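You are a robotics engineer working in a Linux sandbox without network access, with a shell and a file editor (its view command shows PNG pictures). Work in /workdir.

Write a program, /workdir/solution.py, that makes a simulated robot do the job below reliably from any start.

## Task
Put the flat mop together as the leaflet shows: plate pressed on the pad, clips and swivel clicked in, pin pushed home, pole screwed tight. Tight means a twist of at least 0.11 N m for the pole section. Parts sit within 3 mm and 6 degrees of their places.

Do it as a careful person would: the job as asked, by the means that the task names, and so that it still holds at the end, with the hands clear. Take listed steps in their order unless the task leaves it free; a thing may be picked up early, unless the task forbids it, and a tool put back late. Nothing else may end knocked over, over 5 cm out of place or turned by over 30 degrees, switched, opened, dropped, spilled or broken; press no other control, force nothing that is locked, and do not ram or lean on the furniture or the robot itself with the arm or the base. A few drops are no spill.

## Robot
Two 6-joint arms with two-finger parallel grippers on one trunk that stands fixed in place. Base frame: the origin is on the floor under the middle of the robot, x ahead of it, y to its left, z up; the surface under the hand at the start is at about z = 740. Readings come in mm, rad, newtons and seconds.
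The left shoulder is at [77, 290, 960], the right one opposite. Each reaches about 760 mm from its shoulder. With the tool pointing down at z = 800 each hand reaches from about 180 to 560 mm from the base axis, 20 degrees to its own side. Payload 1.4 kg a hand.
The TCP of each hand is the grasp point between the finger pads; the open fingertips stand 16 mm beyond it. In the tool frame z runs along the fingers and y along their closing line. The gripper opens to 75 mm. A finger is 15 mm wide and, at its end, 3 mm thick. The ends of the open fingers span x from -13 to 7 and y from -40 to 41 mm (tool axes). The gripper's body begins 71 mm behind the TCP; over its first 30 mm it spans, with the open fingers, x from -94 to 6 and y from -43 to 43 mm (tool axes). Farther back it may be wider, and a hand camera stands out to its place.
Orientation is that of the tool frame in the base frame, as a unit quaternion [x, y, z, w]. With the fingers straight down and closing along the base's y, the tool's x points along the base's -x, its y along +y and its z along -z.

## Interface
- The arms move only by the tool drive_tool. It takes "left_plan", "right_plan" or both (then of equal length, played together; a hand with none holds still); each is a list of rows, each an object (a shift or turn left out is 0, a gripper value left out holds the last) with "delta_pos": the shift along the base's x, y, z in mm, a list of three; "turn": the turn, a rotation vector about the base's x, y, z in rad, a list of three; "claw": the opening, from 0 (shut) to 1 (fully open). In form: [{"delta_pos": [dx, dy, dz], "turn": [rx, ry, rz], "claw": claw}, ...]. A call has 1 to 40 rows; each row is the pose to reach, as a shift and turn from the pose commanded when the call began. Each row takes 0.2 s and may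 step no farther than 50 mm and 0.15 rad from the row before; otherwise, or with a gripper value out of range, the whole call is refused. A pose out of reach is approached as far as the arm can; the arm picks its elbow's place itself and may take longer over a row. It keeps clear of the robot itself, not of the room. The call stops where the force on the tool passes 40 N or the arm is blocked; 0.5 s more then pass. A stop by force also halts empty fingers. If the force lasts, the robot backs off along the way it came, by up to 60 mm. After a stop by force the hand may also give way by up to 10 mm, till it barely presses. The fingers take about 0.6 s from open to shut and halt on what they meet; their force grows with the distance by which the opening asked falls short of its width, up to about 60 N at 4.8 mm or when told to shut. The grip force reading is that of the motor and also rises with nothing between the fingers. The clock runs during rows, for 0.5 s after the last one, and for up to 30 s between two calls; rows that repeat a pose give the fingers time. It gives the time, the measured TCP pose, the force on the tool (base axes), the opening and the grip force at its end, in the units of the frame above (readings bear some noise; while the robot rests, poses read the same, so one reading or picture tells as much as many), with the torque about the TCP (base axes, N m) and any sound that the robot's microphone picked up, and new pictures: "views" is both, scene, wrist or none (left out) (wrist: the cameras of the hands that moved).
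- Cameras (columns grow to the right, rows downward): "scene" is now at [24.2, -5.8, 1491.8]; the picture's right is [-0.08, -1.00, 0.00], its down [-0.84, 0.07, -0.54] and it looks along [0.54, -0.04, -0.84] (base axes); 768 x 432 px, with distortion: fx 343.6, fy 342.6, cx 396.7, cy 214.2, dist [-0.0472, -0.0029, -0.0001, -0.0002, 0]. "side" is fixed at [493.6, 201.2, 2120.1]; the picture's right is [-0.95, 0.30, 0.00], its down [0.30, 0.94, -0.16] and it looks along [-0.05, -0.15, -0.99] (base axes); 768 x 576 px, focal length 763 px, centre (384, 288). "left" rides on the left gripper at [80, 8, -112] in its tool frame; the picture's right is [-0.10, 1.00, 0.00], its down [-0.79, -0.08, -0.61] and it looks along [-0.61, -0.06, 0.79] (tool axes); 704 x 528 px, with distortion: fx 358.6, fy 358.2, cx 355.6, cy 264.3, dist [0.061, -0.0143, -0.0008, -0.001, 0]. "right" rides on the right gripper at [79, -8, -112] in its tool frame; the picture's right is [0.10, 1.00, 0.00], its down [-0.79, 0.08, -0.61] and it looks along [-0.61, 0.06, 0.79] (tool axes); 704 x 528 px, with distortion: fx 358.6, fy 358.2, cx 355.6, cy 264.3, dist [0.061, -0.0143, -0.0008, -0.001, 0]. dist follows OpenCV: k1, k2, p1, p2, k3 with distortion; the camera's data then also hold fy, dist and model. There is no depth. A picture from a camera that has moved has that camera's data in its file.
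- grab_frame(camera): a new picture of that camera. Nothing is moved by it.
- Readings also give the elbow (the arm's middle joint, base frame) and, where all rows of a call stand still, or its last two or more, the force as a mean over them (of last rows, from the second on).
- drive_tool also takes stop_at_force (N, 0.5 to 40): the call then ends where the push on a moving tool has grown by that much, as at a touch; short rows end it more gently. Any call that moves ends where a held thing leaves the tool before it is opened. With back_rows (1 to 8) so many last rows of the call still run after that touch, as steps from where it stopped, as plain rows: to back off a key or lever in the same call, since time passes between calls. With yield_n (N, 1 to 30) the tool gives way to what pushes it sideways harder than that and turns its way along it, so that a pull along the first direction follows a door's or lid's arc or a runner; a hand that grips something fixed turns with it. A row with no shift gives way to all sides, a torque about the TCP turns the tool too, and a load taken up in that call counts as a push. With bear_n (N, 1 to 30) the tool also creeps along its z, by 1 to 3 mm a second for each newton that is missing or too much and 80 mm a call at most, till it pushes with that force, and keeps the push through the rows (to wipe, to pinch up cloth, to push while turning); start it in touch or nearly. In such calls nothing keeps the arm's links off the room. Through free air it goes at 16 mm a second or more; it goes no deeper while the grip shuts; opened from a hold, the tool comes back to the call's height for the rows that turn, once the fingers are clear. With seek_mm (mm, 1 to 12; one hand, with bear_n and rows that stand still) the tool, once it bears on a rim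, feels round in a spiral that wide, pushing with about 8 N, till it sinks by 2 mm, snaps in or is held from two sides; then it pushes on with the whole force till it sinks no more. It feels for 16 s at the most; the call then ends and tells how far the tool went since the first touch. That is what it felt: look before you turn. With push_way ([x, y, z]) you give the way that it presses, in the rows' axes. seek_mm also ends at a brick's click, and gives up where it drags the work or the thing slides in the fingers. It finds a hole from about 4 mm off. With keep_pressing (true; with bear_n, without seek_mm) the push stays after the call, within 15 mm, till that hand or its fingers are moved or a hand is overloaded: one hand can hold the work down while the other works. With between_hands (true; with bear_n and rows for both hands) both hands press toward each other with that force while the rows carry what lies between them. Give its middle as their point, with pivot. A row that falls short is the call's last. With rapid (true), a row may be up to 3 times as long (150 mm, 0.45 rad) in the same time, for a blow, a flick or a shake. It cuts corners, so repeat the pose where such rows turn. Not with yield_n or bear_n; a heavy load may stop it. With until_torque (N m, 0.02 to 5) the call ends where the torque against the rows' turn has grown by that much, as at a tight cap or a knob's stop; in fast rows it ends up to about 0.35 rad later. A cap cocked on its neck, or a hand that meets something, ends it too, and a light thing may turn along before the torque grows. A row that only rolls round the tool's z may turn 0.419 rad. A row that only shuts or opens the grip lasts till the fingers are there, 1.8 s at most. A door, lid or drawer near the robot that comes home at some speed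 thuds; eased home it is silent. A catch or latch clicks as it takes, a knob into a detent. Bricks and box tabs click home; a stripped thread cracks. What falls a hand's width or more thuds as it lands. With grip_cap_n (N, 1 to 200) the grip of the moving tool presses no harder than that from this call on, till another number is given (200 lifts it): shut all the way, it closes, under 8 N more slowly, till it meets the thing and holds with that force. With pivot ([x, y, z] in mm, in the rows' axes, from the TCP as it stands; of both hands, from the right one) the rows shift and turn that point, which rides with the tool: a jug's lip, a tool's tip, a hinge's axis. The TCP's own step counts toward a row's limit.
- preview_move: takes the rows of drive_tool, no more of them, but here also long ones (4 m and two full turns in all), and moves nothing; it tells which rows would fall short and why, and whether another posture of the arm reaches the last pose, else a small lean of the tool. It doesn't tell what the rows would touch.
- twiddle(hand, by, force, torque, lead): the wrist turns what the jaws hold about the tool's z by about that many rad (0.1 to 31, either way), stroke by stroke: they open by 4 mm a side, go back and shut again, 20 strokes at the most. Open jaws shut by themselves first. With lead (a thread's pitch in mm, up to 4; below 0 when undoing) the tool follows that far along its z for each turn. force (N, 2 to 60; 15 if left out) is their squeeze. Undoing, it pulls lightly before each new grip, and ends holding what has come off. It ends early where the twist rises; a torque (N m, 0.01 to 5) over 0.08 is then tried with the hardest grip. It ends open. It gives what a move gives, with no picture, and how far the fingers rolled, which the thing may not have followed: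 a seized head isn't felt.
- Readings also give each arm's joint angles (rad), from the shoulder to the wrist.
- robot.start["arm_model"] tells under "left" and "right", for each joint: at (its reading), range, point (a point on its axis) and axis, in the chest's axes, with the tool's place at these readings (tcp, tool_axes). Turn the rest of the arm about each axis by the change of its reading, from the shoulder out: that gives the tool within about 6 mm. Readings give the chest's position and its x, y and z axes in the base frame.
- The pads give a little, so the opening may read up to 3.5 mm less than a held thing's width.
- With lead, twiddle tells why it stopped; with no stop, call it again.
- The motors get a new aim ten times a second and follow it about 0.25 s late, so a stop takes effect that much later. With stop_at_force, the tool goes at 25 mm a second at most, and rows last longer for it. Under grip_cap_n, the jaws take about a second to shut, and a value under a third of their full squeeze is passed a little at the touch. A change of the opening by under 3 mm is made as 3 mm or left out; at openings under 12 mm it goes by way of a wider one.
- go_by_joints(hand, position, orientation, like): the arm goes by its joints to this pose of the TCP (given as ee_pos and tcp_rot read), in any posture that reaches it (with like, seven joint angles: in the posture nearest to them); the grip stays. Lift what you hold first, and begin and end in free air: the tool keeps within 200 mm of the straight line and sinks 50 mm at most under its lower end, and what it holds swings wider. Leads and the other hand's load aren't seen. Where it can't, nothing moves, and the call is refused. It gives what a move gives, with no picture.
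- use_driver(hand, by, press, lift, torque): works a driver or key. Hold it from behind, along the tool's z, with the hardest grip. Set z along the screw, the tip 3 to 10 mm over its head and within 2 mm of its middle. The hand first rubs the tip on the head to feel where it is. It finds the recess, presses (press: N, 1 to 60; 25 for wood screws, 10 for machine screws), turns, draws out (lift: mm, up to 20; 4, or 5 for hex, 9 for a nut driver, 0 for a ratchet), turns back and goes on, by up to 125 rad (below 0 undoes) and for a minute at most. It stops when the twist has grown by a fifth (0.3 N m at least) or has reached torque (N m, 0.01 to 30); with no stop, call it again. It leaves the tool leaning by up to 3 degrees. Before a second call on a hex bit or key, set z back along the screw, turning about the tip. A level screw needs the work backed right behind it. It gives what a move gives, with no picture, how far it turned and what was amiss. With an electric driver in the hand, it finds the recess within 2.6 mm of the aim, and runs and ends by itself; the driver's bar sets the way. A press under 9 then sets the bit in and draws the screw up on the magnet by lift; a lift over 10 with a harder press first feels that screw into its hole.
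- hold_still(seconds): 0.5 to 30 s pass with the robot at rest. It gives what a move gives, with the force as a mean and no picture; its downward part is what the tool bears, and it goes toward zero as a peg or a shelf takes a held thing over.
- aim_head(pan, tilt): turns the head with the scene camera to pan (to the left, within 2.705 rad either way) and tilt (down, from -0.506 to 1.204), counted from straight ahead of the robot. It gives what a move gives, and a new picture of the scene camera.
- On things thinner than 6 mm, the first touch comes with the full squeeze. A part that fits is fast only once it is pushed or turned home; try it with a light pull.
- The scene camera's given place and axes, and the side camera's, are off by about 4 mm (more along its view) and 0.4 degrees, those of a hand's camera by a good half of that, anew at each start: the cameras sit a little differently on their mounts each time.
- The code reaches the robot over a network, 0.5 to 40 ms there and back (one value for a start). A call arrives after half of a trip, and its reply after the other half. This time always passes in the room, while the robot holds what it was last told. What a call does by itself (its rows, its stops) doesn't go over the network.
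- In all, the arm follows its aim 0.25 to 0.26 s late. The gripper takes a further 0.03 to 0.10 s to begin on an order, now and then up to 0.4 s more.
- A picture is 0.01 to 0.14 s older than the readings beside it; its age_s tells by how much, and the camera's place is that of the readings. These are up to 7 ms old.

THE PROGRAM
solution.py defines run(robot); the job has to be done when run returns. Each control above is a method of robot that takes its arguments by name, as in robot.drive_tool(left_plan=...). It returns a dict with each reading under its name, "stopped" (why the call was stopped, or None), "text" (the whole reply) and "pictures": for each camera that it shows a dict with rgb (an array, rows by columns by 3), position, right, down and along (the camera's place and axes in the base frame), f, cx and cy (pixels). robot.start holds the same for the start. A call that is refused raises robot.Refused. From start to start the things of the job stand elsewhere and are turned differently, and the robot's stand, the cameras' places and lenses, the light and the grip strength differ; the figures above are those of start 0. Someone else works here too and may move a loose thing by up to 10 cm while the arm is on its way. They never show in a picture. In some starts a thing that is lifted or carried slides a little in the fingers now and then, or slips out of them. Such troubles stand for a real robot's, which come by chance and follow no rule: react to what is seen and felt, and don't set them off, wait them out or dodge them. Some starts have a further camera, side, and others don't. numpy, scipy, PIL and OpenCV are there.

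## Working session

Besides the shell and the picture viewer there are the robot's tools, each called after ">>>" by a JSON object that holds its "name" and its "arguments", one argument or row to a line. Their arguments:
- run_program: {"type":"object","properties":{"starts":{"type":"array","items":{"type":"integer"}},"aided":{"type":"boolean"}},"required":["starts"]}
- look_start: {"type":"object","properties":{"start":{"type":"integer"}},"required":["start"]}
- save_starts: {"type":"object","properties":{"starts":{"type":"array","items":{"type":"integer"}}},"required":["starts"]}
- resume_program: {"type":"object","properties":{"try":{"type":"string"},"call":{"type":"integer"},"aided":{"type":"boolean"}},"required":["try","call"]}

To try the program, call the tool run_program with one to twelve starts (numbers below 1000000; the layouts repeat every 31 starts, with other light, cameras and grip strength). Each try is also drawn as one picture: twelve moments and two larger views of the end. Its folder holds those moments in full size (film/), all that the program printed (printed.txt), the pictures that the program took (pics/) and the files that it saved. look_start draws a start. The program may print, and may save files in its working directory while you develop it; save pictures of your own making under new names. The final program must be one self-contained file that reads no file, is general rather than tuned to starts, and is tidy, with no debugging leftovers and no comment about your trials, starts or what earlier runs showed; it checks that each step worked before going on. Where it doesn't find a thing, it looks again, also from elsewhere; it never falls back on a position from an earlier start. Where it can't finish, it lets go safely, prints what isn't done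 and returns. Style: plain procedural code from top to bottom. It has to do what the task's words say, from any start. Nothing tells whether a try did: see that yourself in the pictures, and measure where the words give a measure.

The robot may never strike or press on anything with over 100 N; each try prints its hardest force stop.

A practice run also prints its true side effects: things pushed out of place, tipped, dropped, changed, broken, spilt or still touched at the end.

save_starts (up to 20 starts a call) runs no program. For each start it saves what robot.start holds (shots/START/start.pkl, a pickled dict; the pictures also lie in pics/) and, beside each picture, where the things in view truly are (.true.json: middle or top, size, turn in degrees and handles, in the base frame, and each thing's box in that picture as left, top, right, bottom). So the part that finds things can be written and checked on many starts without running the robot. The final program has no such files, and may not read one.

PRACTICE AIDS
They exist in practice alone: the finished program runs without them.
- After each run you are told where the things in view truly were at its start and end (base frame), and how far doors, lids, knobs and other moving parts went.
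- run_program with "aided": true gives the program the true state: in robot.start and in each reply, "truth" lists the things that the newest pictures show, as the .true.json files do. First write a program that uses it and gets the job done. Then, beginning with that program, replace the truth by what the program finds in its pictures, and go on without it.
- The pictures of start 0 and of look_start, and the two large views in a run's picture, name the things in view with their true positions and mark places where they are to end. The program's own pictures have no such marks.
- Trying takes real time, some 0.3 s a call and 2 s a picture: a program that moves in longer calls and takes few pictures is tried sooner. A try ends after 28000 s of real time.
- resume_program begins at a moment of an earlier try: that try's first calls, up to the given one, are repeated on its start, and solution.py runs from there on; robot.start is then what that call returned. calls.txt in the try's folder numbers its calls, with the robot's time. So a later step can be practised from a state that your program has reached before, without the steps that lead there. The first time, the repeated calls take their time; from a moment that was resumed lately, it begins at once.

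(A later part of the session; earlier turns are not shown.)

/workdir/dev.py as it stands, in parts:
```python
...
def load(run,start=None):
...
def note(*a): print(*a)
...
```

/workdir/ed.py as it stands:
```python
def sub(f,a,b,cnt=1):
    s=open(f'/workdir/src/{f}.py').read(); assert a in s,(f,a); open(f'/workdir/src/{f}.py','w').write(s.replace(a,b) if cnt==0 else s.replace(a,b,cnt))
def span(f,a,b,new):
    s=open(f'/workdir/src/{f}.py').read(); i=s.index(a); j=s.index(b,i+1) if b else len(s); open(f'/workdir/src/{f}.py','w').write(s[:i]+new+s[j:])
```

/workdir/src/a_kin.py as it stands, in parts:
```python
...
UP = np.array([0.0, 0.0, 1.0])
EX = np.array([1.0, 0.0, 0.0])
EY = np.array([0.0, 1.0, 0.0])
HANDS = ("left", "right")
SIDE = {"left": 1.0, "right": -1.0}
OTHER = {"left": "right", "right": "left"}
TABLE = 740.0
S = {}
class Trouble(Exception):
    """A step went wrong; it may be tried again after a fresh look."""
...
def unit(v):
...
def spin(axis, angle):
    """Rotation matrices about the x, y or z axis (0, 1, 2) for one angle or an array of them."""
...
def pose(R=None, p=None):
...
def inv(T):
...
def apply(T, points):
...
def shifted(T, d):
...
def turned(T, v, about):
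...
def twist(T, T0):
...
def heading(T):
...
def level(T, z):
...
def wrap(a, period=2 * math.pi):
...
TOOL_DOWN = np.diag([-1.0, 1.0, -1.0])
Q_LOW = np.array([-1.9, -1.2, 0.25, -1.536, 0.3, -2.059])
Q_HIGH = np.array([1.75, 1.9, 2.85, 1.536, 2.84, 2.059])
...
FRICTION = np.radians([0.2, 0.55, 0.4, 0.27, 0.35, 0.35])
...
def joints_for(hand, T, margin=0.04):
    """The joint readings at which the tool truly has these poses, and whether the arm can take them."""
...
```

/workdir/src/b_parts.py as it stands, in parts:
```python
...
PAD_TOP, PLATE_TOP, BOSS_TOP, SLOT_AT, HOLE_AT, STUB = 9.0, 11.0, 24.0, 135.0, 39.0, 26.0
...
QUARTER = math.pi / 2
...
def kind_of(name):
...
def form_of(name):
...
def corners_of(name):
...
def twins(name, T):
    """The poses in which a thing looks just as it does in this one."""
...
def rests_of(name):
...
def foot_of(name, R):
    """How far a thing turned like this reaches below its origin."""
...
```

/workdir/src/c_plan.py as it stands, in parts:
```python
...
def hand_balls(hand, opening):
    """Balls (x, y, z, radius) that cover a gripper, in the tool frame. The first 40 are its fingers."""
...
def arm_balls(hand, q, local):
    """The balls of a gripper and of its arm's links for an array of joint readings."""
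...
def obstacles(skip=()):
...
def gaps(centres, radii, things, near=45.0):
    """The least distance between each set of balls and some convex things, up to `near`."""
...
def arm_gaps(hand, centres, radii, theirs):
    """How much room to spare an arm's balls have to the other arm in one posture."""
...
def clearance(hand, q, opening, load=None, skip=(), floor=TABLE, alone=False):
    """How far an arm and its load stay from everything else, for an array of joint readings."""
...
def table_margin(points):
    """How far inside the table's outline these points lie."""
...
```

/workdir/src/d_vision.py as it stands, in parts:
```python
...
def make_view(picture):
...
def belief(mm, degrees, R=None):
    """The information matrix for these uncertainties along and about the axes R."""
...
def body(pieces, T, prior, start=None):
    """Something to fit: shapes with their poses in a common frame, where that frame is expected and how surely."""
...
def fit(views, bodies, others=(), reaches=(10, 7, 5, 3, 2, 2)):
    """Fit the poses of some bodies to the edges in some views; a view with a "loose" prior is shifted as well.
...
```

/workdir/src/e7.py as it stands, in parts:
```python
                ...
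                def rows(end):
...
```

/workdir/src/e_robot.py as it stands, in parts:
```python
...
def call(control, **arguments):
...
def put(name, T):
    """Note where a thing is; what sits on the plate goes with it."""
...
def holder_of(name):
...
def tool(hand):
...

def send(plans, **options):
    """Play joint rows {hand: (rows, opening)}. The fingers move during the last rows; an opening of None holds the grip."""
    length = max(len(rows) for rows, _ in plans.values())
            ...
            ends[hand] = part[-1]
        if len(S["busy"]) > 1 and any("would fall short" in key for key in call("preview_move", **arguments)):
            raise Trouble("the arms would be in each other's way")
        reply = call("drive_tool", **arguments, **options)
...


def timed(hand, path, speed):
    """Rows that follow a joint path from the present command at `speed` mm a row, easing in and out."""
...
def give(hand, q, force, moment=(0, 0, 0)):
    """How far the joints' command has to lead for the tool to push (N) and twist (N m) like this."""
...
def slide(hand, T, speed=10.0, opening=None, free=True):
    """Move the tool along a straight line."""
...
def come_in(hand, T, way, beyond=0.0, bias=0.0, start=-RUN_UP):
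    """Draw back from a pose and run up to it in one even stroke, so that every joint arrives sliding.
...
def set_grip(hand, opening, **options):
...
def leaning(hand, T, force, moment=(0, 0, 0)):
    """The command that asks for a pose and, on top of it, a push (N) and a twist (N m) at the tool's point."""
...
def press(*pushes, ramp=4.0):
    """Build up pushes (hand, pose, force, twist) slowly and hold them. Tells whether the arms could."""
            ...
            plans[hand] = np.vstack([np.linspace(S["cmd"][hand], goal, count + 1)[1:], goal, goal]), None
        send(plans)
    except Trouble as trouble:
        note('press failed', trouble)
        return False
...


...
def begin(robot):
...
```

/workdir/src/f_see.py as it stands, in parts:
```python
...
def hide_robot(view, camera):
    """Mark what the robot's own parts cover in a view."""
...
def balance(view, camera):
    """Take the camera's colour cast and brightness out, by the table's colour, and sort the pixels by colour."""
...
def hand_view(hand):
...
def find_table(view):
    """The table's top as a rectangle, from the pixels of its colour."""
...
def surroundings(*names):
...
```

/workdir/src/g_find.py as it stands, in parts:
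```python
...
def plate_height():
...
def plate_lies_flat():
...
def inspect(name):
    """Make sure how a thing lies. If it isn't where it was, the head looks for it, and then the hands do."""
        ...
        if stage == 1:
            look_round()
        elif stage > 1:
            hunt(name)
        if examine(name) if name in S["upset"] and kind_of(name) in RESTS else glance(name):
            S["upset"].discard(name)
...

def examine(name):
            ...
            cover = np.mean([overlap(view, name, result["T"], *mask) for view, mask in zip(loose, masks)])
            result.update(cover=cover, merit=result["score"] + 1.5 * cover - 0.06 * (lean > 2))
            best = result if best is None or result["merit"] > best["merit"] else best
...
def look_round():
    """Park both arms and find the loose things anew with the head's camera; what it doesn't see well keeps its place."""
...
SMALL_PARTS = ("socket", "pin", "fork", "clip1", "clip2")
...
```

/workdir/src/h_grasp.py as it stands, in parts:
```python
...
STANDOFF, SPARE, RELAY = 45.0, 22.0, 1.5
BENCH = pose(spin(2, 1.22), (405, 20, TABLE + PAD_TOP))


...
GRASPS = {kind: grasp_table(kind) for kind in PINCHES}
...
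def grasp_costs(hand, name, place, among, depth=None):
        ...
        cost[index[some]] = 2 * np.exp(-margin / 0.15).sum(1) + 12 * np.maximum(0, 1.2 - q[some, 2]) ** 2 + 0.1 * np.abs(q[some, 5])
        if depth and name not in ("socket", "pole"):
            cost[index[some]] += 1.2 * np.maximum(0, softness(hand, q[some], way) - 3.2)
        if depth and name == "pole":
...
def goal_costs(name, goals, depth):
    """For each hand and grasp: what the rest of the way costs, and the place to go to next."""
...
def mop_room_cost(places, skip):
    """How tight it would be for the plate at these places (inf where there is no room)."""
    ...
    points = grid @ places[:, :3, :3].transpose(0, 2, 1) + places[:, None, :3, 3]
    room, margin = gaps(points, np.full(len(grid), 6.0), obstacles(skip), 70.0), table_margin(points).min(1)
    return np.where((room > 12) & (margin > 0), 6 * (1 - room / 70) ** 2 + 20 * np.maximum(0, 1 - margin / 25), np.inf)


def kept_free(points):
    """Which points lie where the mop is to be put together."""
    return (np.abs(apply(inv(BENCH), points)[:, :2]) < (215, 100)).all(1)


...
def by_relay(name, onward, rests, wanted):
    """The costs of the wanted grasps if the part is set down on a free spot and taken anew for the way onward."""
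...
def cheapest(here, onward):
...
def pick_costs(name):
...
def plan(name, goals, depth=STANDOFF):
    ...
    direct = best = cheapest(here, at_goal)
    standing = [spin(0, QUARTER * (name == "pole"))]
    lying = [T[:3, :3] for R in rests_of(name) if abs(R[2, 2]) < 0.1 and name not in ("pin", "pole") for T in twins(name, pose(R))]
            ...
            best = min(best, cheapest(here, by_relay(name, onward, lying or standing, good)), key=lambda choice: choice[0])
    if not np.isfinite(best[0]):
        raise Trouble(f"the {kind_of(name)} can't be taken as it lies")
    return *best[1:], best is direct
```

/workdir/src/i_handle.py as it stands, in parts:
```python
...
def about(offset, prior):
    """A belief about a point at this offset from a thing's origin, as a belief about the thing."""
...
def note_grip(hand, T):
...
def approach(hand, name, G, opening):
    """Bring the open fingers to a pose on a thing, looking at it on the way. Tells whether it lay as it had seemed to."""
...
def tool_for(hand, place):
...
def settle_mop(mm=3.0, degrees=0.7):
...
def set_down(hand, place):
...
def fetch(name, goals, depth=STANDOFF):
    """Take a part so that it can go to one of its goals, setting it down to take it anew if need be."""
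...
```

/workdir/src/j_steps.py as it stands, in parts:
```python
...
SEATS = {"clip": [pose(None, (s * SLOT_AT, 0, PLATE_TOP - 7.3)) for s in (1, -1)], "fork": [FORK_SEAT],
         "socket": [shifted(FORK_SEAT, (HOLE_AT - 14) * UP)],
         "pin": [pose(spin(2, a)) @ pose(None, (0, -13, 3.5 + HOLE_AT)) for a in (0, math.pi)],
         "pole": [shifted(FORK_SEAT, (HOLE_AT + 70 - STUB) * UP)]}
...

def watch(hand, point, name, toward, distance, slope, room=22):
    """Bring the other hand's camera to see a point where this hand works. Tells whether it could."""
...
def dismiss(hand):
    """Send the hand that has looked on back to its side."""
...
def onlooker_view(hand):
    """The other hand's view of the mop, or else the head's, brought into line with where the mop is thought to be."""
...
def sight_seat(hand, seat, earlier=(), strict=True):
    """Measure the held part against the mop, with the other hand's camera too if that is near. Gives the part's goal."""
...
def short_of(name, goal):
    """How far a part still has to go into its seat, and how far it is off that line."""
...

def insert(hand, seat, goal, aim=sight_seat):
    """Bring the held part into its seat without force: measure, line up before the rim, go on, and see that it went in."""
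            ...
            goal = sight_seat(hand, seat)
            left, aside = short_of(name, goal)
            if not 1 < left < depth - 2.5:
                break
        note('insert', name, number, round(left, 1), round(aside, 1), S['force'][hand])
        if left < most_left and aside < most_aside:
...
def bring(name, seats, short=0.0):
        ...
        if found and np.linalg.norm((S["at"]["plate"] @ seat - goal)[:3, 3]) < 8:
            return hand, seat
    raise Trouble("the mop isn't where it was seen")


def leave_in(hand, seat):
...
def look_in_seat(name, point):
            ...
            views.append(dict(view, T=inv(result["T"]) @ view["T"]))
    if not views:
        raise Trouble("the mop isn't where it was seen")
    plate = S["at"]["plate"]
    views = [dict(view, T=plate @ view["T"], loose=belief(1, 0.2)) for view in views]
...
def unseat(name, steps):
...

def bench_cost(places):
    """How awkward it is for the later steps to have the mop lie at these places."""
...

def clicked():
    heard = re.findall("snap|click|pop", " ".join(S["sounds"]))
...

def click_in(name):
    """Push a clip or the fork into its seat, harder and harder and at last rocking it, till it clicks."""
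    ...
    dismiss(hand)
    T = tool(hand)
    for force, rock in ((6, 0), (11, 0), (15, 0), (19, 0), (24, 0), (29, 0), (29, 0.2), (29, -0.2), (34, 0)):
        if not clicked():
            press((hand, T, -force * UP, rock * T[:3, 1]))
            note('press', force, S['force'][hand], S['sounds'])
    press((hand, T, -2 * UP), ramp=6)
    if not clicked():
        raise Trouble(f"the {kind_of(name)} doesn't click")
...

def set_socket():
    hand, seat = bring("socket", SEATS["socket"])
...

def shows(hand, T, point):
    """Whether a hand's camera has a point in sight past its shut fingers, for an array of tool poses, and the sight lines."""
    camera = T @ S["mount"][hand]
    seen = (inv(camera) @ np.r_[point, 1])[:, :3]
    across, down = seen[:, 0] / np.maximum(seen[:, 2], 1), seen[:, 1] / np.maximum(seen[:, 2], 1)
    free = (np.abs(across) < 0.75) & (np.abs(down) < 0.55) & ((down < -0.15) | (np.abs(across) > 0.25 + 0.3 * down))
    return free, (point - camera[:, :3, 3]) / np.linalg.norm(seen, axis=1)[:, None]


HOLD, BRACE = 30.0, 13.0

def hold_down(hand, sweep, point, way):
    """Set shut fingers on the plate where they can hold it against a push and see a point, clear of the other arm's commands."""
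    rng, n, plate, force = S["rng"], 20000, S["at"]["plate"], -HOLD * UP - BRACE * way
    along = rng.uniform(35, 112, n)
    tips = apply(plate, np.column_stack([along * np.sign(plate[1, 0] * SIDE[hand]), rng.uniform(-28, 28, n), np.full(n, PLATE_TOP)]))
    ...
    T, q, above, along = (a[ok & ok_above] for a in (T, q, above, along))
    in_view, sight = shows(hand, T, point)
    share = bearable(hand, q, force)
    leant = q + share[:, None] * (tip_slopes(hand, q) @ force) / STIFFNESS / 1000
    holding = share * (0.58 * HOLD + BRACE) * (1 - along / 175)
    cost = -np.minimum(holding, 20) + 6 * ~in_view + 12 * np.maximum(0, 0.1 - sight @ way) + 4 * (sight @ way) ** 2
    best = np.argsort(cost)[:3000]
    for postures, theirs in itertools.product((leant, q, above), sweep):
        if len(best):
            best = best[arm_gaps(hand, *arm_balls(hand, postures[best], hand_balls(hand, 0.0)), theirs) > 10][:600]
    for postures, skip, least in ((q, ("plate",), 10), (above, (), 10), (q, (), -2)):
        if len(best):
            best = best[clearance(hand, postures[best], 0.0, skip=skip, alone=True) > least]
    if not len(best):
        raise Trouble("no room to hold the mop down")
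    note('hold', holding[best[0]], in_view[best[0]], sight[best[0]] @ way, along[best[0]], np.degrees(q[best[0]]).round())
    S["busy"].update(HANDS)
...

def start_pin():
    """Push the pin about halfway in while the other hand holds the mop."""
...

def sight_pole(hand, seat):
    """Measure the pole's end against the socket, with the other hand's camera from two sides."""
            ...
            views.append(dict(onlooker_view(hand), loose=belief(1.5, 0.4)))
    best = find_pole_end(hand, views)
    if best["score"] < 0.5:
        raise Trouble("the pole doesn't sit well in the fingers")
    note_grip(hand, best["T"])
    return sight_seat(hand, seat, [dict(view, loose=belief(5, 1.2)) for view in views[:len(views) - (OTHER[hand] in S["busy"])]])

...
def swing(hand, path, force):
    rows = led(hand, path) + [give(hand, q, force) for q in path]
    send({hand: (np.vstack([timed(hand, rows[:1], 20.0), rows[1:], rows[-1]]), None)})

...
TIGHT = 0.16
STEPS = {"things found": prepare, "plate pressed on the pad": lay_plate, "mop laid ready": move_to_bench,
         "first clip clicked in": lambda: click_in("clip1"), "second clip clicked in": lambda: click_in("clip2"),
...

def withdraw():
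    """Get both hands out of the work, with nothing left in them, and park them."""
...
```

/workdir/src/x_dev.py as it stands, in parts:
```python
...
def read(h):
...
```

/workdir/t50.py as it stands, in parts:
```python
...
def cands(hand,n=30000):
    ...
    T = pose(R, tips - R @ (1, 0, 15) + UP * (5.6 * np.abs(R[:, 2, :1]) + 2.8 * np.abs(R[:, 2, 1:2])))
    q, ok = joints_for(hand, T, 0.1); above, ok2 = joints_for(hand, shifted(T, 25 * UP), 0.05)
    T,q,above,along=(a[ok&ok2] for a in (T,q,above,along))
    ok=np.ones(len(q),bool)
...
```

```bash
cd /workdir && python3 - <<'EOF'
from ed import *
sub('h_grasp','''BENCH = pose(spin(2, 1.22), (405, 20, TABLE + PAD_TOP))
''','''# Where the mop is to lie: across the left arm's reach for the clips, and then nearly end on, so that the hands can face each other.
ACROSS, END_ON = (pose(spin(2, turn), (x, y, TABLE + PAD_TOP)) for x, y, turn in ((385, 60, 0.95), (375, 15, 0.35)))
''')
sub('h_grasp','''    room, margin = gaps(points, np.full(len(grid), 6.0), obstacles(skip), 70.0), table_margin(points).min(1)
    return np.where((room > 12) & (margin > 0), 6 * (1 - room / 70) ** 2 + 20 * np.maximum(0, 1 - margin / 25), np.inf)
''','''    room, margin = gaps(points, np.full(len(grid), 6.0), obstacles(skip), 70.0), table_margin(points).min(1)
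    return np.where((room > 12) & (margin > -20), 6 * (1 - room / 70) ** 2 + np.maximum(0, 1 - margin / 20) ** 2, np.inf)
''')
sub('h_grasp','''    return (np.abs(apply(inv(BENCH), points)[:, :2]) < (215, 100)).all(1)
''','''    return np.any([(np.abs(apply(inv(bench), points)[:, :2]) < (240, 105)).all(1) for bench in (ACROSS, END_ON)], 0)
''')
span('j_steps','def bench_cost(places):','def clicked():','''def bench_cost(places, bench):
    """How awkward it is for the next steps to have the mop lie at these places."""
    turn = wrap(np.arctan2(places[:, 1, 0], places[:, 0, 0]) - heading(bench), math.pi)
    return (np.linalg.norm((places[:, :2, 3] - bench[:2, 3]) / (50, 55), axis=1) ** 2 + (turn / (0.13 if bench is END_ON else 0.3)) ** 2
            + 0.6 * mop_room_cost(places, ("plate", "pad")))


def lay_ready(bench):
    """Set the mop down as near to a pose as there is room for, unless it lies well enough."""
    places = np.array([pose(spin(2, a + half) @ bench[:3, :3], bench[:3, 3] + (x, y, 0)) for x in range(-45, 136, 15)
                       for y in range(-140, 101, 20) for a in (-0.3, -0.15, 0, 0.15, 0.3, 0.6) for half in (0, math.pi)])
    for _ in range(3):
        cost, hand = bench_cost(places, bench), holder_of("plate")
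        if hand is None:
            inspect("plate")
            if plate_lies_flat() and bench_cost(S["at"]["plate"][None], bench)[0] <= cost.min() + 2:
                return
            hand, _ = fetch("plate", lambda: twins("plate", places[cost.argmin()]))
        cost += 0.2 * np.abs(wrap(np.arctan2(places[:, 1, 0], places[:, 0, 0]) - heading(S["at"]["plate"])))
        T = tool_for(hand, places)
        for poses in (T, shifted(T, 25 * UP), shifted(T, -STANDOFF * T[:, :3, 2])):
            cost[~joints_for(hand, poses, 0.07)[1]] = np.inf
        note('bench', places[cost.argmin()][:3, 3], np.degrees(heading(places[cost.argmin()])), cost.min())
        set_down(hand, places[cost.argmin()] if np.isfinite(cost.min()) else level(S["at"]["plate"], plate_height()))


''')
EOF
cat > t57.py <<'EOF'
exec(open('dev.py').read()); exec(open('src/i_handle.py').read()); exec(open('src/j_steps.py').read())
from tab import truth
class R: pass
for s in range(31):
    r=R(); r.start=pickle.load(open(f'shots/{s}/start.pkl','rb')); begin(r)
    v=make_view(r.start['pictures']['scene']); hide_robot(v,'scene'); v=balance(v,'scene'); find_table(v)
    tt=truth_things({'truth':truth(s)}); S['at'].update(tt)
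    xs=np.arange(100,900.); m=table_margin(np.column_stack([xs,0*xs,0*xs]))>0
    if 'leaflet' not in tt: S['at']['leaflet']=pose(spin(2,-1.57),(xs[m].min()+520,0,740))
    for name,room in (('plate',8),('pad',12)):
        for part in SMALL_PARTS:
            if part in S['at']:
                points = apply(inv(S["at"][name]), apply(S["at"][part], form_of(part)["core"]))
                if (np.abs(points[:, :2]) < np.add(corners_of(name).max(0)[:2], room)).all(1).any(): del S['at'][part]
    out=f'{s} edge {xs[m].min():.0f}'
    for bench in (ACROSS,END_ON):
        places = np.array([pose(spin(2, a) @ bench[:3, :3], bench[:3, 3] + (x, y, 0)) for x in range(-45, 136, 15) for y in range(-140, 101, 20) for a in (-0.3, -0.15, 0, 0.15, 0.3, 0.6)])
        c=bench_cost(places,bench); p=places[c.argmin()]; out+=f' | {p[:2,3]} {heading(p):.2f} c{c.min():.1f}'
        S['at'].pop('clip1',None); S['at'].pop('clip2',None)
    print(out)
EOF
python3 t57.py
```

```text
Traceback (most recent call last):
  File "/workdir/t57.py", line 1, in <module>
    exec(open('dev.py').read()); exec(open('src/i_handle.py').read()); exec(open('src/j_steps.py').read())
                                                                       ~~~~^^^^^^^^^^^^^^^^^^^^^^^^^^^^^^^
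  File "<string>", line 586, in <module>
NameError: name 'move_to_bench' is not defined
```

```bash
cd /workdir && grep -h "\] cap" runs/037_start2/printed.txt runs/036_start1/printed.txt | cut -c1-120 | head -8; python3 - <<'EOF'
from ed import *
# --- robot
sub('e_robot','''def send(plans, **options):
    """Play joint rows {hand: (rows, opening)}. The fingers move during the last rows; an opening of None holds the grip."""''',
'''def send(plans, preview=False, **options):
    """Play joint rows {hand: (rows, opening)}. The fingers move during the last rows; an opening of None holds the grip."""''')
sub('e_robot','''        if len(S["busy"]) > 1 and any("would fall short" in key for key in call("preview_move", **arguments)):
            raise Trouble("the arms would be in each other's way")''','''        if (preview or len(S["busy"]) > 1) and any("would fall short" in key for key in call("preview_move", **arguments)):
            raise Trouble("an arm would meet the robot or its limits")''')
sub('e_robot','''        send(plans)
    except Trouble as trouble:
        note('press failed', trouble)''','''        send(plans, True)
    except Trouble as trouble:
        note('press failed', trouble)''')
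sub('j_steps','''    send({hand: (np.vstack([timed(hand, rows[:1], 20.0), rows[1:], rows[-1]]), None)})''','''    send({hand: (np.vstack([timed(hand, rows[:1], 20.0), rows[1:], rows[-1]]), None)}, force.any())''')
# --- back off
span('i_handle','''    T = tool(hand)
    for way in (-T[:3, 2], UP):''',None,'''    T = tool(hand)
    for way in (-T[:3, 2], UP, unit(EX + UP), EX):
        try:
            return slide(hand, shifted(T, 40 * way), free=False)
        except Trouble:
            pass
''')
# --- plan
span('h_grasp','''    standing = [spin(0, QUARTER * (name == "pole"))]''','''    if not np.isfinite(best[0]):
        raise Trouble(f"the {kind_of(name)} can't be taken as it lies")''','''    standing, onward = [spin(0, QUARTER * (name == "pole"))], at_goal
    lying = [T[:3, :3] for R in rests_of(name) if abs(R[2, 2]) < 0.1 and name not in ("pin", "pole") for T in twins(name, pose(R))]
    levels = [standing, lying or standing, [S["at"][name][:3, :3]]] if name != "plate" else []
    for last, rests, bad in zip([None, *levels], levels, (min(cost.min() for cost in here.values()) + RELAY + 1, 12, 25)):
        if best[0] > ideal + bad and any(wanted.any() for wanted in good.values()):
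            if last:
                further = by_relay(name, onward, last, dict.fromkeys(HANDS, np.ones(len(here["left"]), bool)))
                onward = {hand: (np.minimum(onward[hand][0], further[hand][0]), None) for hand in HANDS}
            best = min(best, cheapest(here, by_relay(name, onward, rests, good)), key=lambda choice: choice[0])
''')
sub('h_grasp','''        if depth and name not in ("socket", "pole"):
''','''        if depth and kind_of(name) == "clip" and len(some):
            cost[index[some]] += np.maximum(0, 3 - clearance(hand, q[some], width, None, (name,), floor, True))
        if depth and name not in ("socket", "pole"):
''')
# --- examine
sub('g_find','''            result.update(cover=cover, merit=result["score"] + 1.5 * cover - 0.06 * (lean > 2))''','''            sunk = TABLE + foot_of(name, result["T"][:3, :3]) - result["T"][2, 3]
            result.update(cover=cover, merit=result["score"] + 1.5 * cover - 0.06 * (lean > 2) - 0.08 * max(0, sunk - 2.5))''')
EOF
grep -n "def span" -A8 ed.py; python3 t54.py | tail -6
```

```text
[356 t=664] cap 14 47.6 ['snap']
[357 t=665] cap 22 47.4 ['snap']
[358 t=666] cap 30 47.2 ['snap']
[359 t=668] cap 42 47.2 ['snap']
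[335 t=605] cap 14 66.4 ['snap']
[336 t=606] cap 22 62.8 ['snap']
[337 t=607] cap 30 55.6 ['snap']
[338 t=608] cap 42 47.2 ['snap']
3:def span(f,a,b,new):
4-    s=open(f'/workdir/src/{f}.py').read(); i=s.index(a); j=s.index(b,i+1) if b else len(s); open(f'/workdir/src/{f}.py','w').write(s[:i]+new+s[j:])Traceback (most recent call last):
  File "/workdir/t54.py", line 1, in <module>
    exec(open('dev.py').read()); exec(open('src/i_handle.py').read()); exec(open('src/j_steps.py').read())
                                                                       ~~~~^^^^^^^^^^^^^^^^^^^^^^^^^^^^^^^
  File "<string>", line 586, in <module>
NameError: name 'move_to_bench' is not defined
```

```bash
cd /workdir && python3 - <<'EOF'
from ed import *
sub('j_steps','''def insert(hand, seat, goal, aim=sight_seat):''','''def weave(hand, goal):
    """Bear lightly on what stops the held part and move it to and fro and round, wider and wider, till it sinks."""
    name, t = S["load"][hand][0], np.linspace(0, 2 * math.pi, 37)
    start = shifted(goal, short_of(name, goal)[0] * UP)
    for size in (3.0, 6.0, 9.0):
        sway = pose(spin(2, 0.07 * np.sin(t)), size * np.column_stack([0.5 * np.sin(2 * t), np.sin(3 * t), 0 * t]))
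        q, ok = joints_for(hand, tool_for(hand, start @ sway), 0.0)
        if not ok.all() or short_of(name, start)[0] < -3:
            break
        lead = give(hand, q[0], -3.5 * UP) + 0.8 * FRICTION * np.sign(np.diff(q, axis=0))
        send({hand: (np.vstack([timed(hand, q[:1] + lead[0], 9.0), q[2:] + lead[1:]]), None)})
        note('weave', size, (S['at'][name] - goal)[:3, 3], S['force'][hand])


def insert(hand, seat, goal, aim=sight_seat):''')
sub('j_steps','''            left, aside = short_of(name, goal)
            if not 1 < left < depth - 2.5:
                break
''','''            if name not in ("pin", "pole") and short_of(name, goal)[0] > max(most_left, depth - end + 5.5):
                weave(hand, goal)
                goal = sight_seat(hand, seat)
            left, aside = short_of(name, goal)
            if not 1 < left < depth - 2.5:
                break
''')
sub('j_steps','''    inspect("plate")
    seats, depth =''','''    lay_ready(ACROSS if kind_of(name) == "clip" else END_ON, 15 if name == "pole" else 4)
    seats, depth =''')
sub('j_steps','''            return hand, seat
    raise Trouble("the mop isn't where it was seen")
''','''            return hand, seat
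    lose_mop()
''')
sub('j_steps','''    if not views:
        raise Trouble("the mop isn't where it was seen")
''','''    if not views:
        lose_mop()
''')
sub('j_steps','''def watch(hand, point,''','''def lose_mop():
    S["upset"].add("plate")
    raise Trouble("the mop isn't where it was seen")


def watch(hand, point,''')
sub('j_steps','''def lay_ready(bench):''','''def lay_ready(bench, slack):''')
sub('j_steps','''            if plate_lies_flat() and bench_cost(S["at"]["plate"][None], bench)[0] <= cost.min() + 2:
                return
''','''            well = plate_lies_flat() and bench_cost(S["at"]["plate"][None], bench)[0] <= cost.min() + slack
            if well or not any(wanted.any() for wanted in pick_costs("plate")[1].values()):
                return
''')
span('j_steps','def click_in(name):','def set_socket():','''def push_till_click(hand):
    """Push down harder and harder, and at last rocking, till there is a click. Tells whether there was."""
    T = tool(hand)
    for force, rock in ((6, 0), (11, 0), (15, 0), (19, 0), (24, 0), (29, 0), (29, 0.2), (29, -0.2), (34, 0)):
        if not clicked():
            press((hand, T, -force * UP, rock * T[:3, 1]))
            note('press', force, S['force'][hand], S['sounds'])
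    press((hand, T, -2 * UP), ramp=6)
    return clicked()


def tips_on(R, points):
    """The tool's poses, turned like this, in which its shut fingertips touch a level top at these points."""
    return pose(R, points - R @ (1, 0, 15) + UP * (5.6 * np.abs(R[..., 2, :1]) + 2.8 * np.abs(R[..., 2, 1:2])))


def click_in(name):
    """Push a clip or the fork into its seat till it clicks. A clip that won't is pressed on its top with the fingertips."""
    taken = [seat[:3, 3] for seat in S["seat"].values()]
    hand, seat = bring(name, [T for T in SEATS[kind_of(name)] if all(np.linalg.norm(T[:3, 3] - p) > 1 for p in taken)])
    S["sounds"].clear()
    insert(hand, seat, S["at"]["plate"] @ seat)
    dismiss(hand)
    if not push_till_click(hand) and name == "fork":
        raise Trouble("the fork doesn't click")
    leave_in(hand, seat)
    if not clicked() and name != "fork":
        set_grip(hand, 0.0)
        come_in(hand, tips_on(tool(hand)[:3, :3], apply(S["at"][name], 23 * UP)), -UP, 4.0)
        push_till_click(hand)
        slide(hand, shifted(tool(hand), 35 * UP), free=False)
    if not clicked():
        unseat(name, ())


''')
span('j_steps','''    along = rng.uniform(35, 112, n)''','''    q, ok = joints_for(hand, T, 0.1)
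    above, ok_above''','''    along = rng.uniform(35, 105, n)
    tips = apply(plate, np.column_stack([along * rng.choice((-1, 1), n), rng.uniform(-28, 28, n), np.full(n, PLATE_TOP)]))
    R = spin(2, rng.uniform(-math.pi, math.pi, n)) @ spin(1, rng.uniform(0.1, 0.95, n)) @ spin(2, rng.uniform(-math.pi, math.pi, n))
    T = tips_on(R @ TOOL_DOWN, tips)
''')
sub('j_steps','rng, n, plate, force = S["rng"], 20000,','rng, n, plate, force = S["rng"], 40000,')
sub('j_steps','''    cost = -np.minimum(holding, 20) + 6 * ~in_view + 12 * np.maximum(0, 0.1 - sight @ way) + 4 * (sight @ way) ** 2
    best = np.argsort(cost)[:3000]
    for postures, theirs in itertools.product((leant, q, above), sweep):
        if len(best):
            best = best[arm_gaps(hand, *arm_balls(hand, postures[best], hand_balls(hand, 0.0)), theirs) > 10][:600]
    for postures, skip, least in ((q, ("plate",), 10), (above, (), 10), (q, (), -2)):
        if len(best):
            best = best[clearance(hand, postures[best], 0.0, skip=skip, alone=True) > least]
    if not len(best):
        raise Trouble("no room to hold the mop down")
''','''    order = np.argsort(-holding + 2 * ~in_view + 99 * ((leant < Q_LOW) | (leant > Q_HIGH)).any(1))
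    for best in np.array_split(order, len(order) // 300 + 1):
        for postures, skip, least in ((q, ("plate",), 10), (above, (), 10), (q, (), -2)):
            best = best[clearance(hand, postures[best], 0.0, skip=skip, alone=True) > least] if len(best) else best
        for postures, theirs in itertools.product((leant, q, above), sweep):
            best = best[arm_gaps(hand, *arm_balls(hand, postures[best], hand_balls(hand, 0.0)), theirs) > 10] if len(best) else best
        if len(best):
            break
    else:
        raise Trouble("no room to hold the mop down")
''')
sub('j_steps','''    in_view, sight = shows(hand, T, point)
''','''    in_view = shows(hand, T, point)
''')
sub('j_steps','''sight[best[0]] @ way, along[best[0]]''','''0, along[best[0]]''')
span('j_steps','def shows(hand, T, point):','HOLD, BRACE =','''def shows(hand, T, point):
    """Whether a hand's camera has a point in sight past its shut fingers, for an array of tool poses."""
    seen = (inv(T @ S["mount"][hand]) @ np.r_[point, 1])[:, :3]
    across, down = seen[:, 0] / np.maximum(seen[:, 2], 1), seen[:, 1] / np.maximum(seen[:, 2], 1)
    return (np.abs(across) < 0.75) & (np.abs(down) < 0.55) & ((down < -0.15) | (np.abs(across) > 0.25 + 0.3 * down))


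''')
span('j_steps','def start_pin():','def sight_pole(hand, seat):','''def refit_load(hand, views, angles, slides):
    """Fit a held part that may have turned between the fingers and slid along its own axis. Tells how well it is met."""
    name, tips, fits = S["load"][hand][0], apply(tool(hand), 7 * UP), []
    for angle, slid in itertools.product(angles, slides):
        T = turned(shifted(S["at"][name], -slid * S["at"][name][:3, 2]), math.radians(angle) * tool(hand)[:3, 1], tips)
        prior = about(tips - T[:3, 3], belief((1.5, 1.5, 1.5 + 0.2 * max(slides)), 5, T[:3, :3]))
        result = fit([dict(view) for view in views], [body([(form_of(name), np.eye(4))], T, prior)], surroundings(name),
                     (20, 14, 10, 7, 5, 3, 2, 2))[0]
        fits.append(dict(result, merit=result["score"] - 0.002 * abs(angle) - 0.001 * slid))
    best = max(fits, key=lambda result: result["merit"])
    note('refit', name, len(views), round(best['score'], 2), round(best['count']), D(twist(best['T'], S['at'][name])), truly('section', 'pin'))
    if best["score"] > 0.4:
        note_grip(hand, best["T"])
    return best["score"]


def sight_pin(hand, seat):
    """Measure the held pin against the mop, with the other hand's camera from the side."""
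    goal = sight_seat(hand, seat)
    across = S["at"]["plate"][:3, 0]
    if watch(hand, apply(S["at"]["pin"], 20 * EY), "pin", across * np.sign(across @ (0.5, SIDE[hand], 0)), (150, 210), (15, 40), 30):
        refit_load(hand, [hand_view(hand), dict(onlooker_view(hand), loose=belief(1.5, 0.4))], range(-12, 13, 6), (0,))
        goal = sight_seat(hand, seat)
    return goal


def pin_seat():
    """The pin's seat on the side where it sticks, and how far it is from home."""
    seat = min(SEATS["pin"], key=lambda T: np.linalg.norm((T - S["seat"]["pin"])[:3, 3]))
    return seat, -(inv(seat) @ S["seat"]["pin"])[1, 3]


def measure_pin():
    off = look_in_seat("pin", -12 * EY)
    if off is None or np.linalg.norm(np.cross(off[:3], EY)) > 6:
        unseat("pin", ())
    S["seat"]["pin"] = shifted(S["seat"]["pin"], off[1] * EY)
    put("plate", S["at"]["plate"])
    return pin_seat()[1]


def grasp_in_seat(name, opening):
    """Take hold of a part that sticks in the mop. Gives the hand."""
    costs = goal_costs(name, [S["at"][name]], 10)
    hand = min(HANDS, key=lambda hand: costs[hand][0].min())
    local = S["seat"][name] @ GRASPS[name]["T"][costs[hand][0].argmin()]
    if not np.isfinite(costs[hand][0].min()) or not approach(hand, "plate", local, opening):
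        raise Trouble(f"the {name} can't be taken where it sticks")
    set_grip(hand, 0.0)
    return hand


def push_pin(hand, seat, rest):
    """Push the held pin on, harder and harder, while the other hand bears down and against it, till it is about halfway in."""
    goal = S["at"]["plate"] @ seat
    for force in (*range(5, 25, 2), 0):
        left, way = short_of("pin", goal)[0], goal[:3, 1]
        force *= left > 15
        pressed = press((hand, tool_for(hand, shifted(goal, -left * way)), max(1, force) * way),
                        (OTHER[hand], rest, -min(HOLD, 10 + 1.5 * force) * UP - min(BRACE, 0.7 * force) * way), ramp=4 if force else 8)
        goal = sight_seat(hand, seat, strict=False)
        note('press', force, S['force'][hand], S['force'][OTHER[hand]])
        if not force:
            return goal
        if not pressed or short_of("pin", goal)[1] > 4:
            return ease_off(hand, seat, rest)


def start_pin():
    """Push the pin in till the fingers can span its head and the fork, while the other hand holds the mop."""
    if "pin" in S["seat"]:
        hand, seat = grasp_in_seat("pin", 38.0), pin_seat()[0]
        del S["seat"]["pin"]
        S["load"][hand], S["width"][hand] = ("pin", inv(tool(hand)) @ S["at"]["pin"]), 16
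    else:
        hand, seat = bring("pin", SEATS["pin"], 12)
    S["sticking"] = seat
    goal, other = sight_pin(hand, seat), OTHER[hand]
    way = goal[:3, 1]
    sweep = [leaning(hand, tool_for(hand, shifted(goal, -left * way)), force * way) for left, force in ((60, 0), (30, 0), (14, 0), (22, 20))]
    rest = hold_down(other, sweep, goal[:3, 3] - 5 * way, way)
    if short_of("pin", goal)[0] > 31:
        insert(hand, seat, goal)
    goal = push_pin(hand, seat, rest)
    leave_in(hand, seat @ pose(None, (0, -short_of("pin", goal)[0], 0)))
    press((other, rest, 0 * UP), ramp=6)
    slide(other, shifted(tool(other), 35 * UP), free=False)
    dismiss(hand)


def squeeze_pose(seat, left):
    """A hand and a tool pose (in the plate's frame) whose fingers close on the pin's head and the fork's far cheek.

    For the last part of the way they keep beside the hole, where the pin's tip comes out.
    """
    way, choices = (S["at"]["plate"] @ seat)[:3, 1], []
    for hand, slant, flip in itertools.product(HANDS, np.radians(np.r_[-56:-15:4, 16:57:4]), (0, math.pi)):
        R = spin(1, slant) @ spin(2, flip) @ TOOL_DOWN
        local = pose(seat[:3, :3] @ R, apply(seat, (0, (5 - left) / 2, 0) - R @ (1, 0, 21.3 if left < 18 else 11)))
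        T = S["at"]["plate"] @ local
        q, ok = joints_for(hand, np.array([T, shifted(T, -STANDOFF * T[:3, 2]), shifted(T, left / 2 * way)]), 0.05)
        if ok.all() and min(clearance(hand, q[:2], min(75, 58 + left), alone=True).min(),
                            clearance(hand, q[2], 47.0, skip=("pin", "fork"), alone=True)[0]) > 0.5:
            margin = np.minimum(q[0] - Q_LOW, Q_HIGH - q[0])
            choices.append((2 * np.exp(-margin / 0.15).sum() + 4 * abs(abs(slant) - 0.65) + 0.5 * S["rng"].random(), hand, local))
    if not choices:
        lay_ready(END_ON, 1)
        raise Trouble("no room to push the pin home")
    return min(choices, key=lambda choice: choice[0])[1:]


def squeeze_pin():
    """Push the pin on by closing the fingers on its head and the fork. Gives how wide they then stand."""
    seat, left = pin_seat()
    hand, local = squeeze_pose(seat, left)
    if not approach(hand, "plate", local, min(75, 58 + left)):
        lose_mop()
    for cap in (14, 22, 30, 42):
        set_grip(hand, 0.0, grip_cap_n=cap)
        note('cap', cap, S['opening'][hand], S['sounds'])
    width = S["opening"][hand]
    if width > 44:
        S["seat"]["pin"] = shifted(S["seat"]["pin"], seat[:3, 1] * (left - max(0, width - 46.8)))
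    set_grip(hand, min(75, max(62, width + 12)), grip_cap_n=200)
    slide(hand, shifted(tool(hand), -STANDOFF * tool(hand)[:3, 2]))
    settle_mop(6, 1)
    return width


def push_pin_home():
    width = 75.0
    for _ in range(7):
        left = measure_pin() if "pin" in S["seat"] else np.inf
        if left < 3 and 44 < width < 47.8:
            return
        if left > 24:
            start_pin()
        else:
            width = squeeze_pin()
    raise Trouble("the pin isn't home")


''')
sub('j_steps','''    best = find_pole_end(hand, views)
    if best["score"] < 0.5:
        raise Trouble("the pole doesn't sit well in the fingers")
    note_grip(hand, best["T"])
''','''    if refit_load(hand, views, range(-16, 17, 4), (0, 17, 34, 51)) < 0.5:
        raise Trouble("the pole doesn't sit well in the fingers")
''')
span('j_steps','STEPS = {','def withdraw():','''STEPS = {"things found": prepare, "plate pressed on the pad": lay_plate, "first clip clicked in": lambda: click_in("clip1"),
         "second clip clicked in": lambda: click_in("clip2"), "fork clicked in": lambda: click_in("fork"),
         "socket set in the fork": set_socket, "pin pushed home": push_pin_home, "pole stood in the socket": start_pole,
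         "pole screwed tight": screw_pole}


''')
sub('j_steps','''        look_round()
    if "socket" in''','''        look_round()
    if S["seat"] and "plate" in S["upset"]:
        inspect("plate")
    if "socket" in''')
EOF
```

```text
(no output)
```

```bash
cd /workdir && ls src && wc -l src/*.py && cat b.sh && grep -n "^def " src/j_steps.py
```

```text
a_kin.py
b_parts.py
b_shapes.py
c_plan.py
cut.sh
d_vision.py
e1.py
e2.py
e3.py
e4.py
e5.py
e6.py
e7.py
e8.py
e9.py
e_robot.py
f_see.py
g_find.py
h_grasp.py
i_handle.py
j_steps.py
m1.py
old_kin.py
x_dev.py
x_dog.py
x_log.py
   213 src/a_kin.py
   106 src/b_parts.py
    86 src/b_shapes.py
   222 src/c_plan.py
   194 src/d_vision.py
    40 src/e1.py
    43 src/e2.py
    32 src/e3.py
    35 src/e4.py
    26 src/e5.py
    43 src/e6.py
    33 src/e7.py
    70 src/e8.py
    32 src/e9.py
   249 src/e_robot.py
   211 src/f_see.py
   298 src/g_find.py
   189 src/h_grasp.py
   209 src/i_handle.py
   716 src/j_steps.py
    11 src/m1.py
   140 src/old_kin.py
    99 src/x_dev.py
    21 src/x_dog.py
    71 src/x_log.py
  3389 total
#!/bin/bash
cd /workdir; ./mk.sh a_kin b_shapes b_parts c_plan d_vision e_robot f_see g_find h_grasp i_handle j_steps x_dog x_log "$@"; python3 -m py_compile solution.py && python3 -m pyflakes solution.py 2>/dev/null | head
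18:def lose_mop():
23:def watch(hand, point, name, toward, distance, slope, room=22):
36:def dismiss(hand):
42:def onlooker_view(hand):
49:def sight_seat(hand, seat, earlier=(), strict=True):
65:def short_of(name, goal):
71:def line_up(hand, target, gap, tolerance, bias):
84:def weave(hand, goal):
98:def insert(hand, seat, goal, aim=sight_seat):
126:def bring(name, seats, short=0.0):
149:def leave_in(hand, seat):
156:def look_in_seat(name, point):
175:def unseat(name, steps):
186:def prepare():
209:def clear_off(name, room):
217:def pad_views(hand, pad):
226:def sight_pad(hand, views):
238:def pad_hangs_on(views):
251:def land_plate(hand, goal, onlooker):
270:def lay_plate():
298:def bench_cost(places, bench):
305:def lay_ready(bench, slack):
325:def clicked():
330:def push_till_click(hand):
341:def tips_on(R, points):
346:def click_in(name):
365:def set_socket():
373:def check_socket():
379:def shows(hand, T, point):
389:def hold_down(hand, sweep, point, way):
423:def refit_load(hand, views, angles, slides):
439:def sight_pin(hand, seat):
449:def pin_seat():
455:def measure_pin():
464:def grasp_in_seat(name, opening):
475:def push_pin(hand, seat, rest):
491:def start_pin():
513:def squeeze_pose(seat, left):
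534:def squeeze_pin():
552:def push_pin_home():
565:def sight_pole(hand, seat):
577:def start_pole():
585:def arc(hand, T, point, angle):
591:def swing(hand, path, force):
596:def mop_from_above(T):
601:def grasp_pole():
612:def screw_pole():
652:def check_pole():
669:def withdraw():
679:def recover():
691:def run(robot):
```

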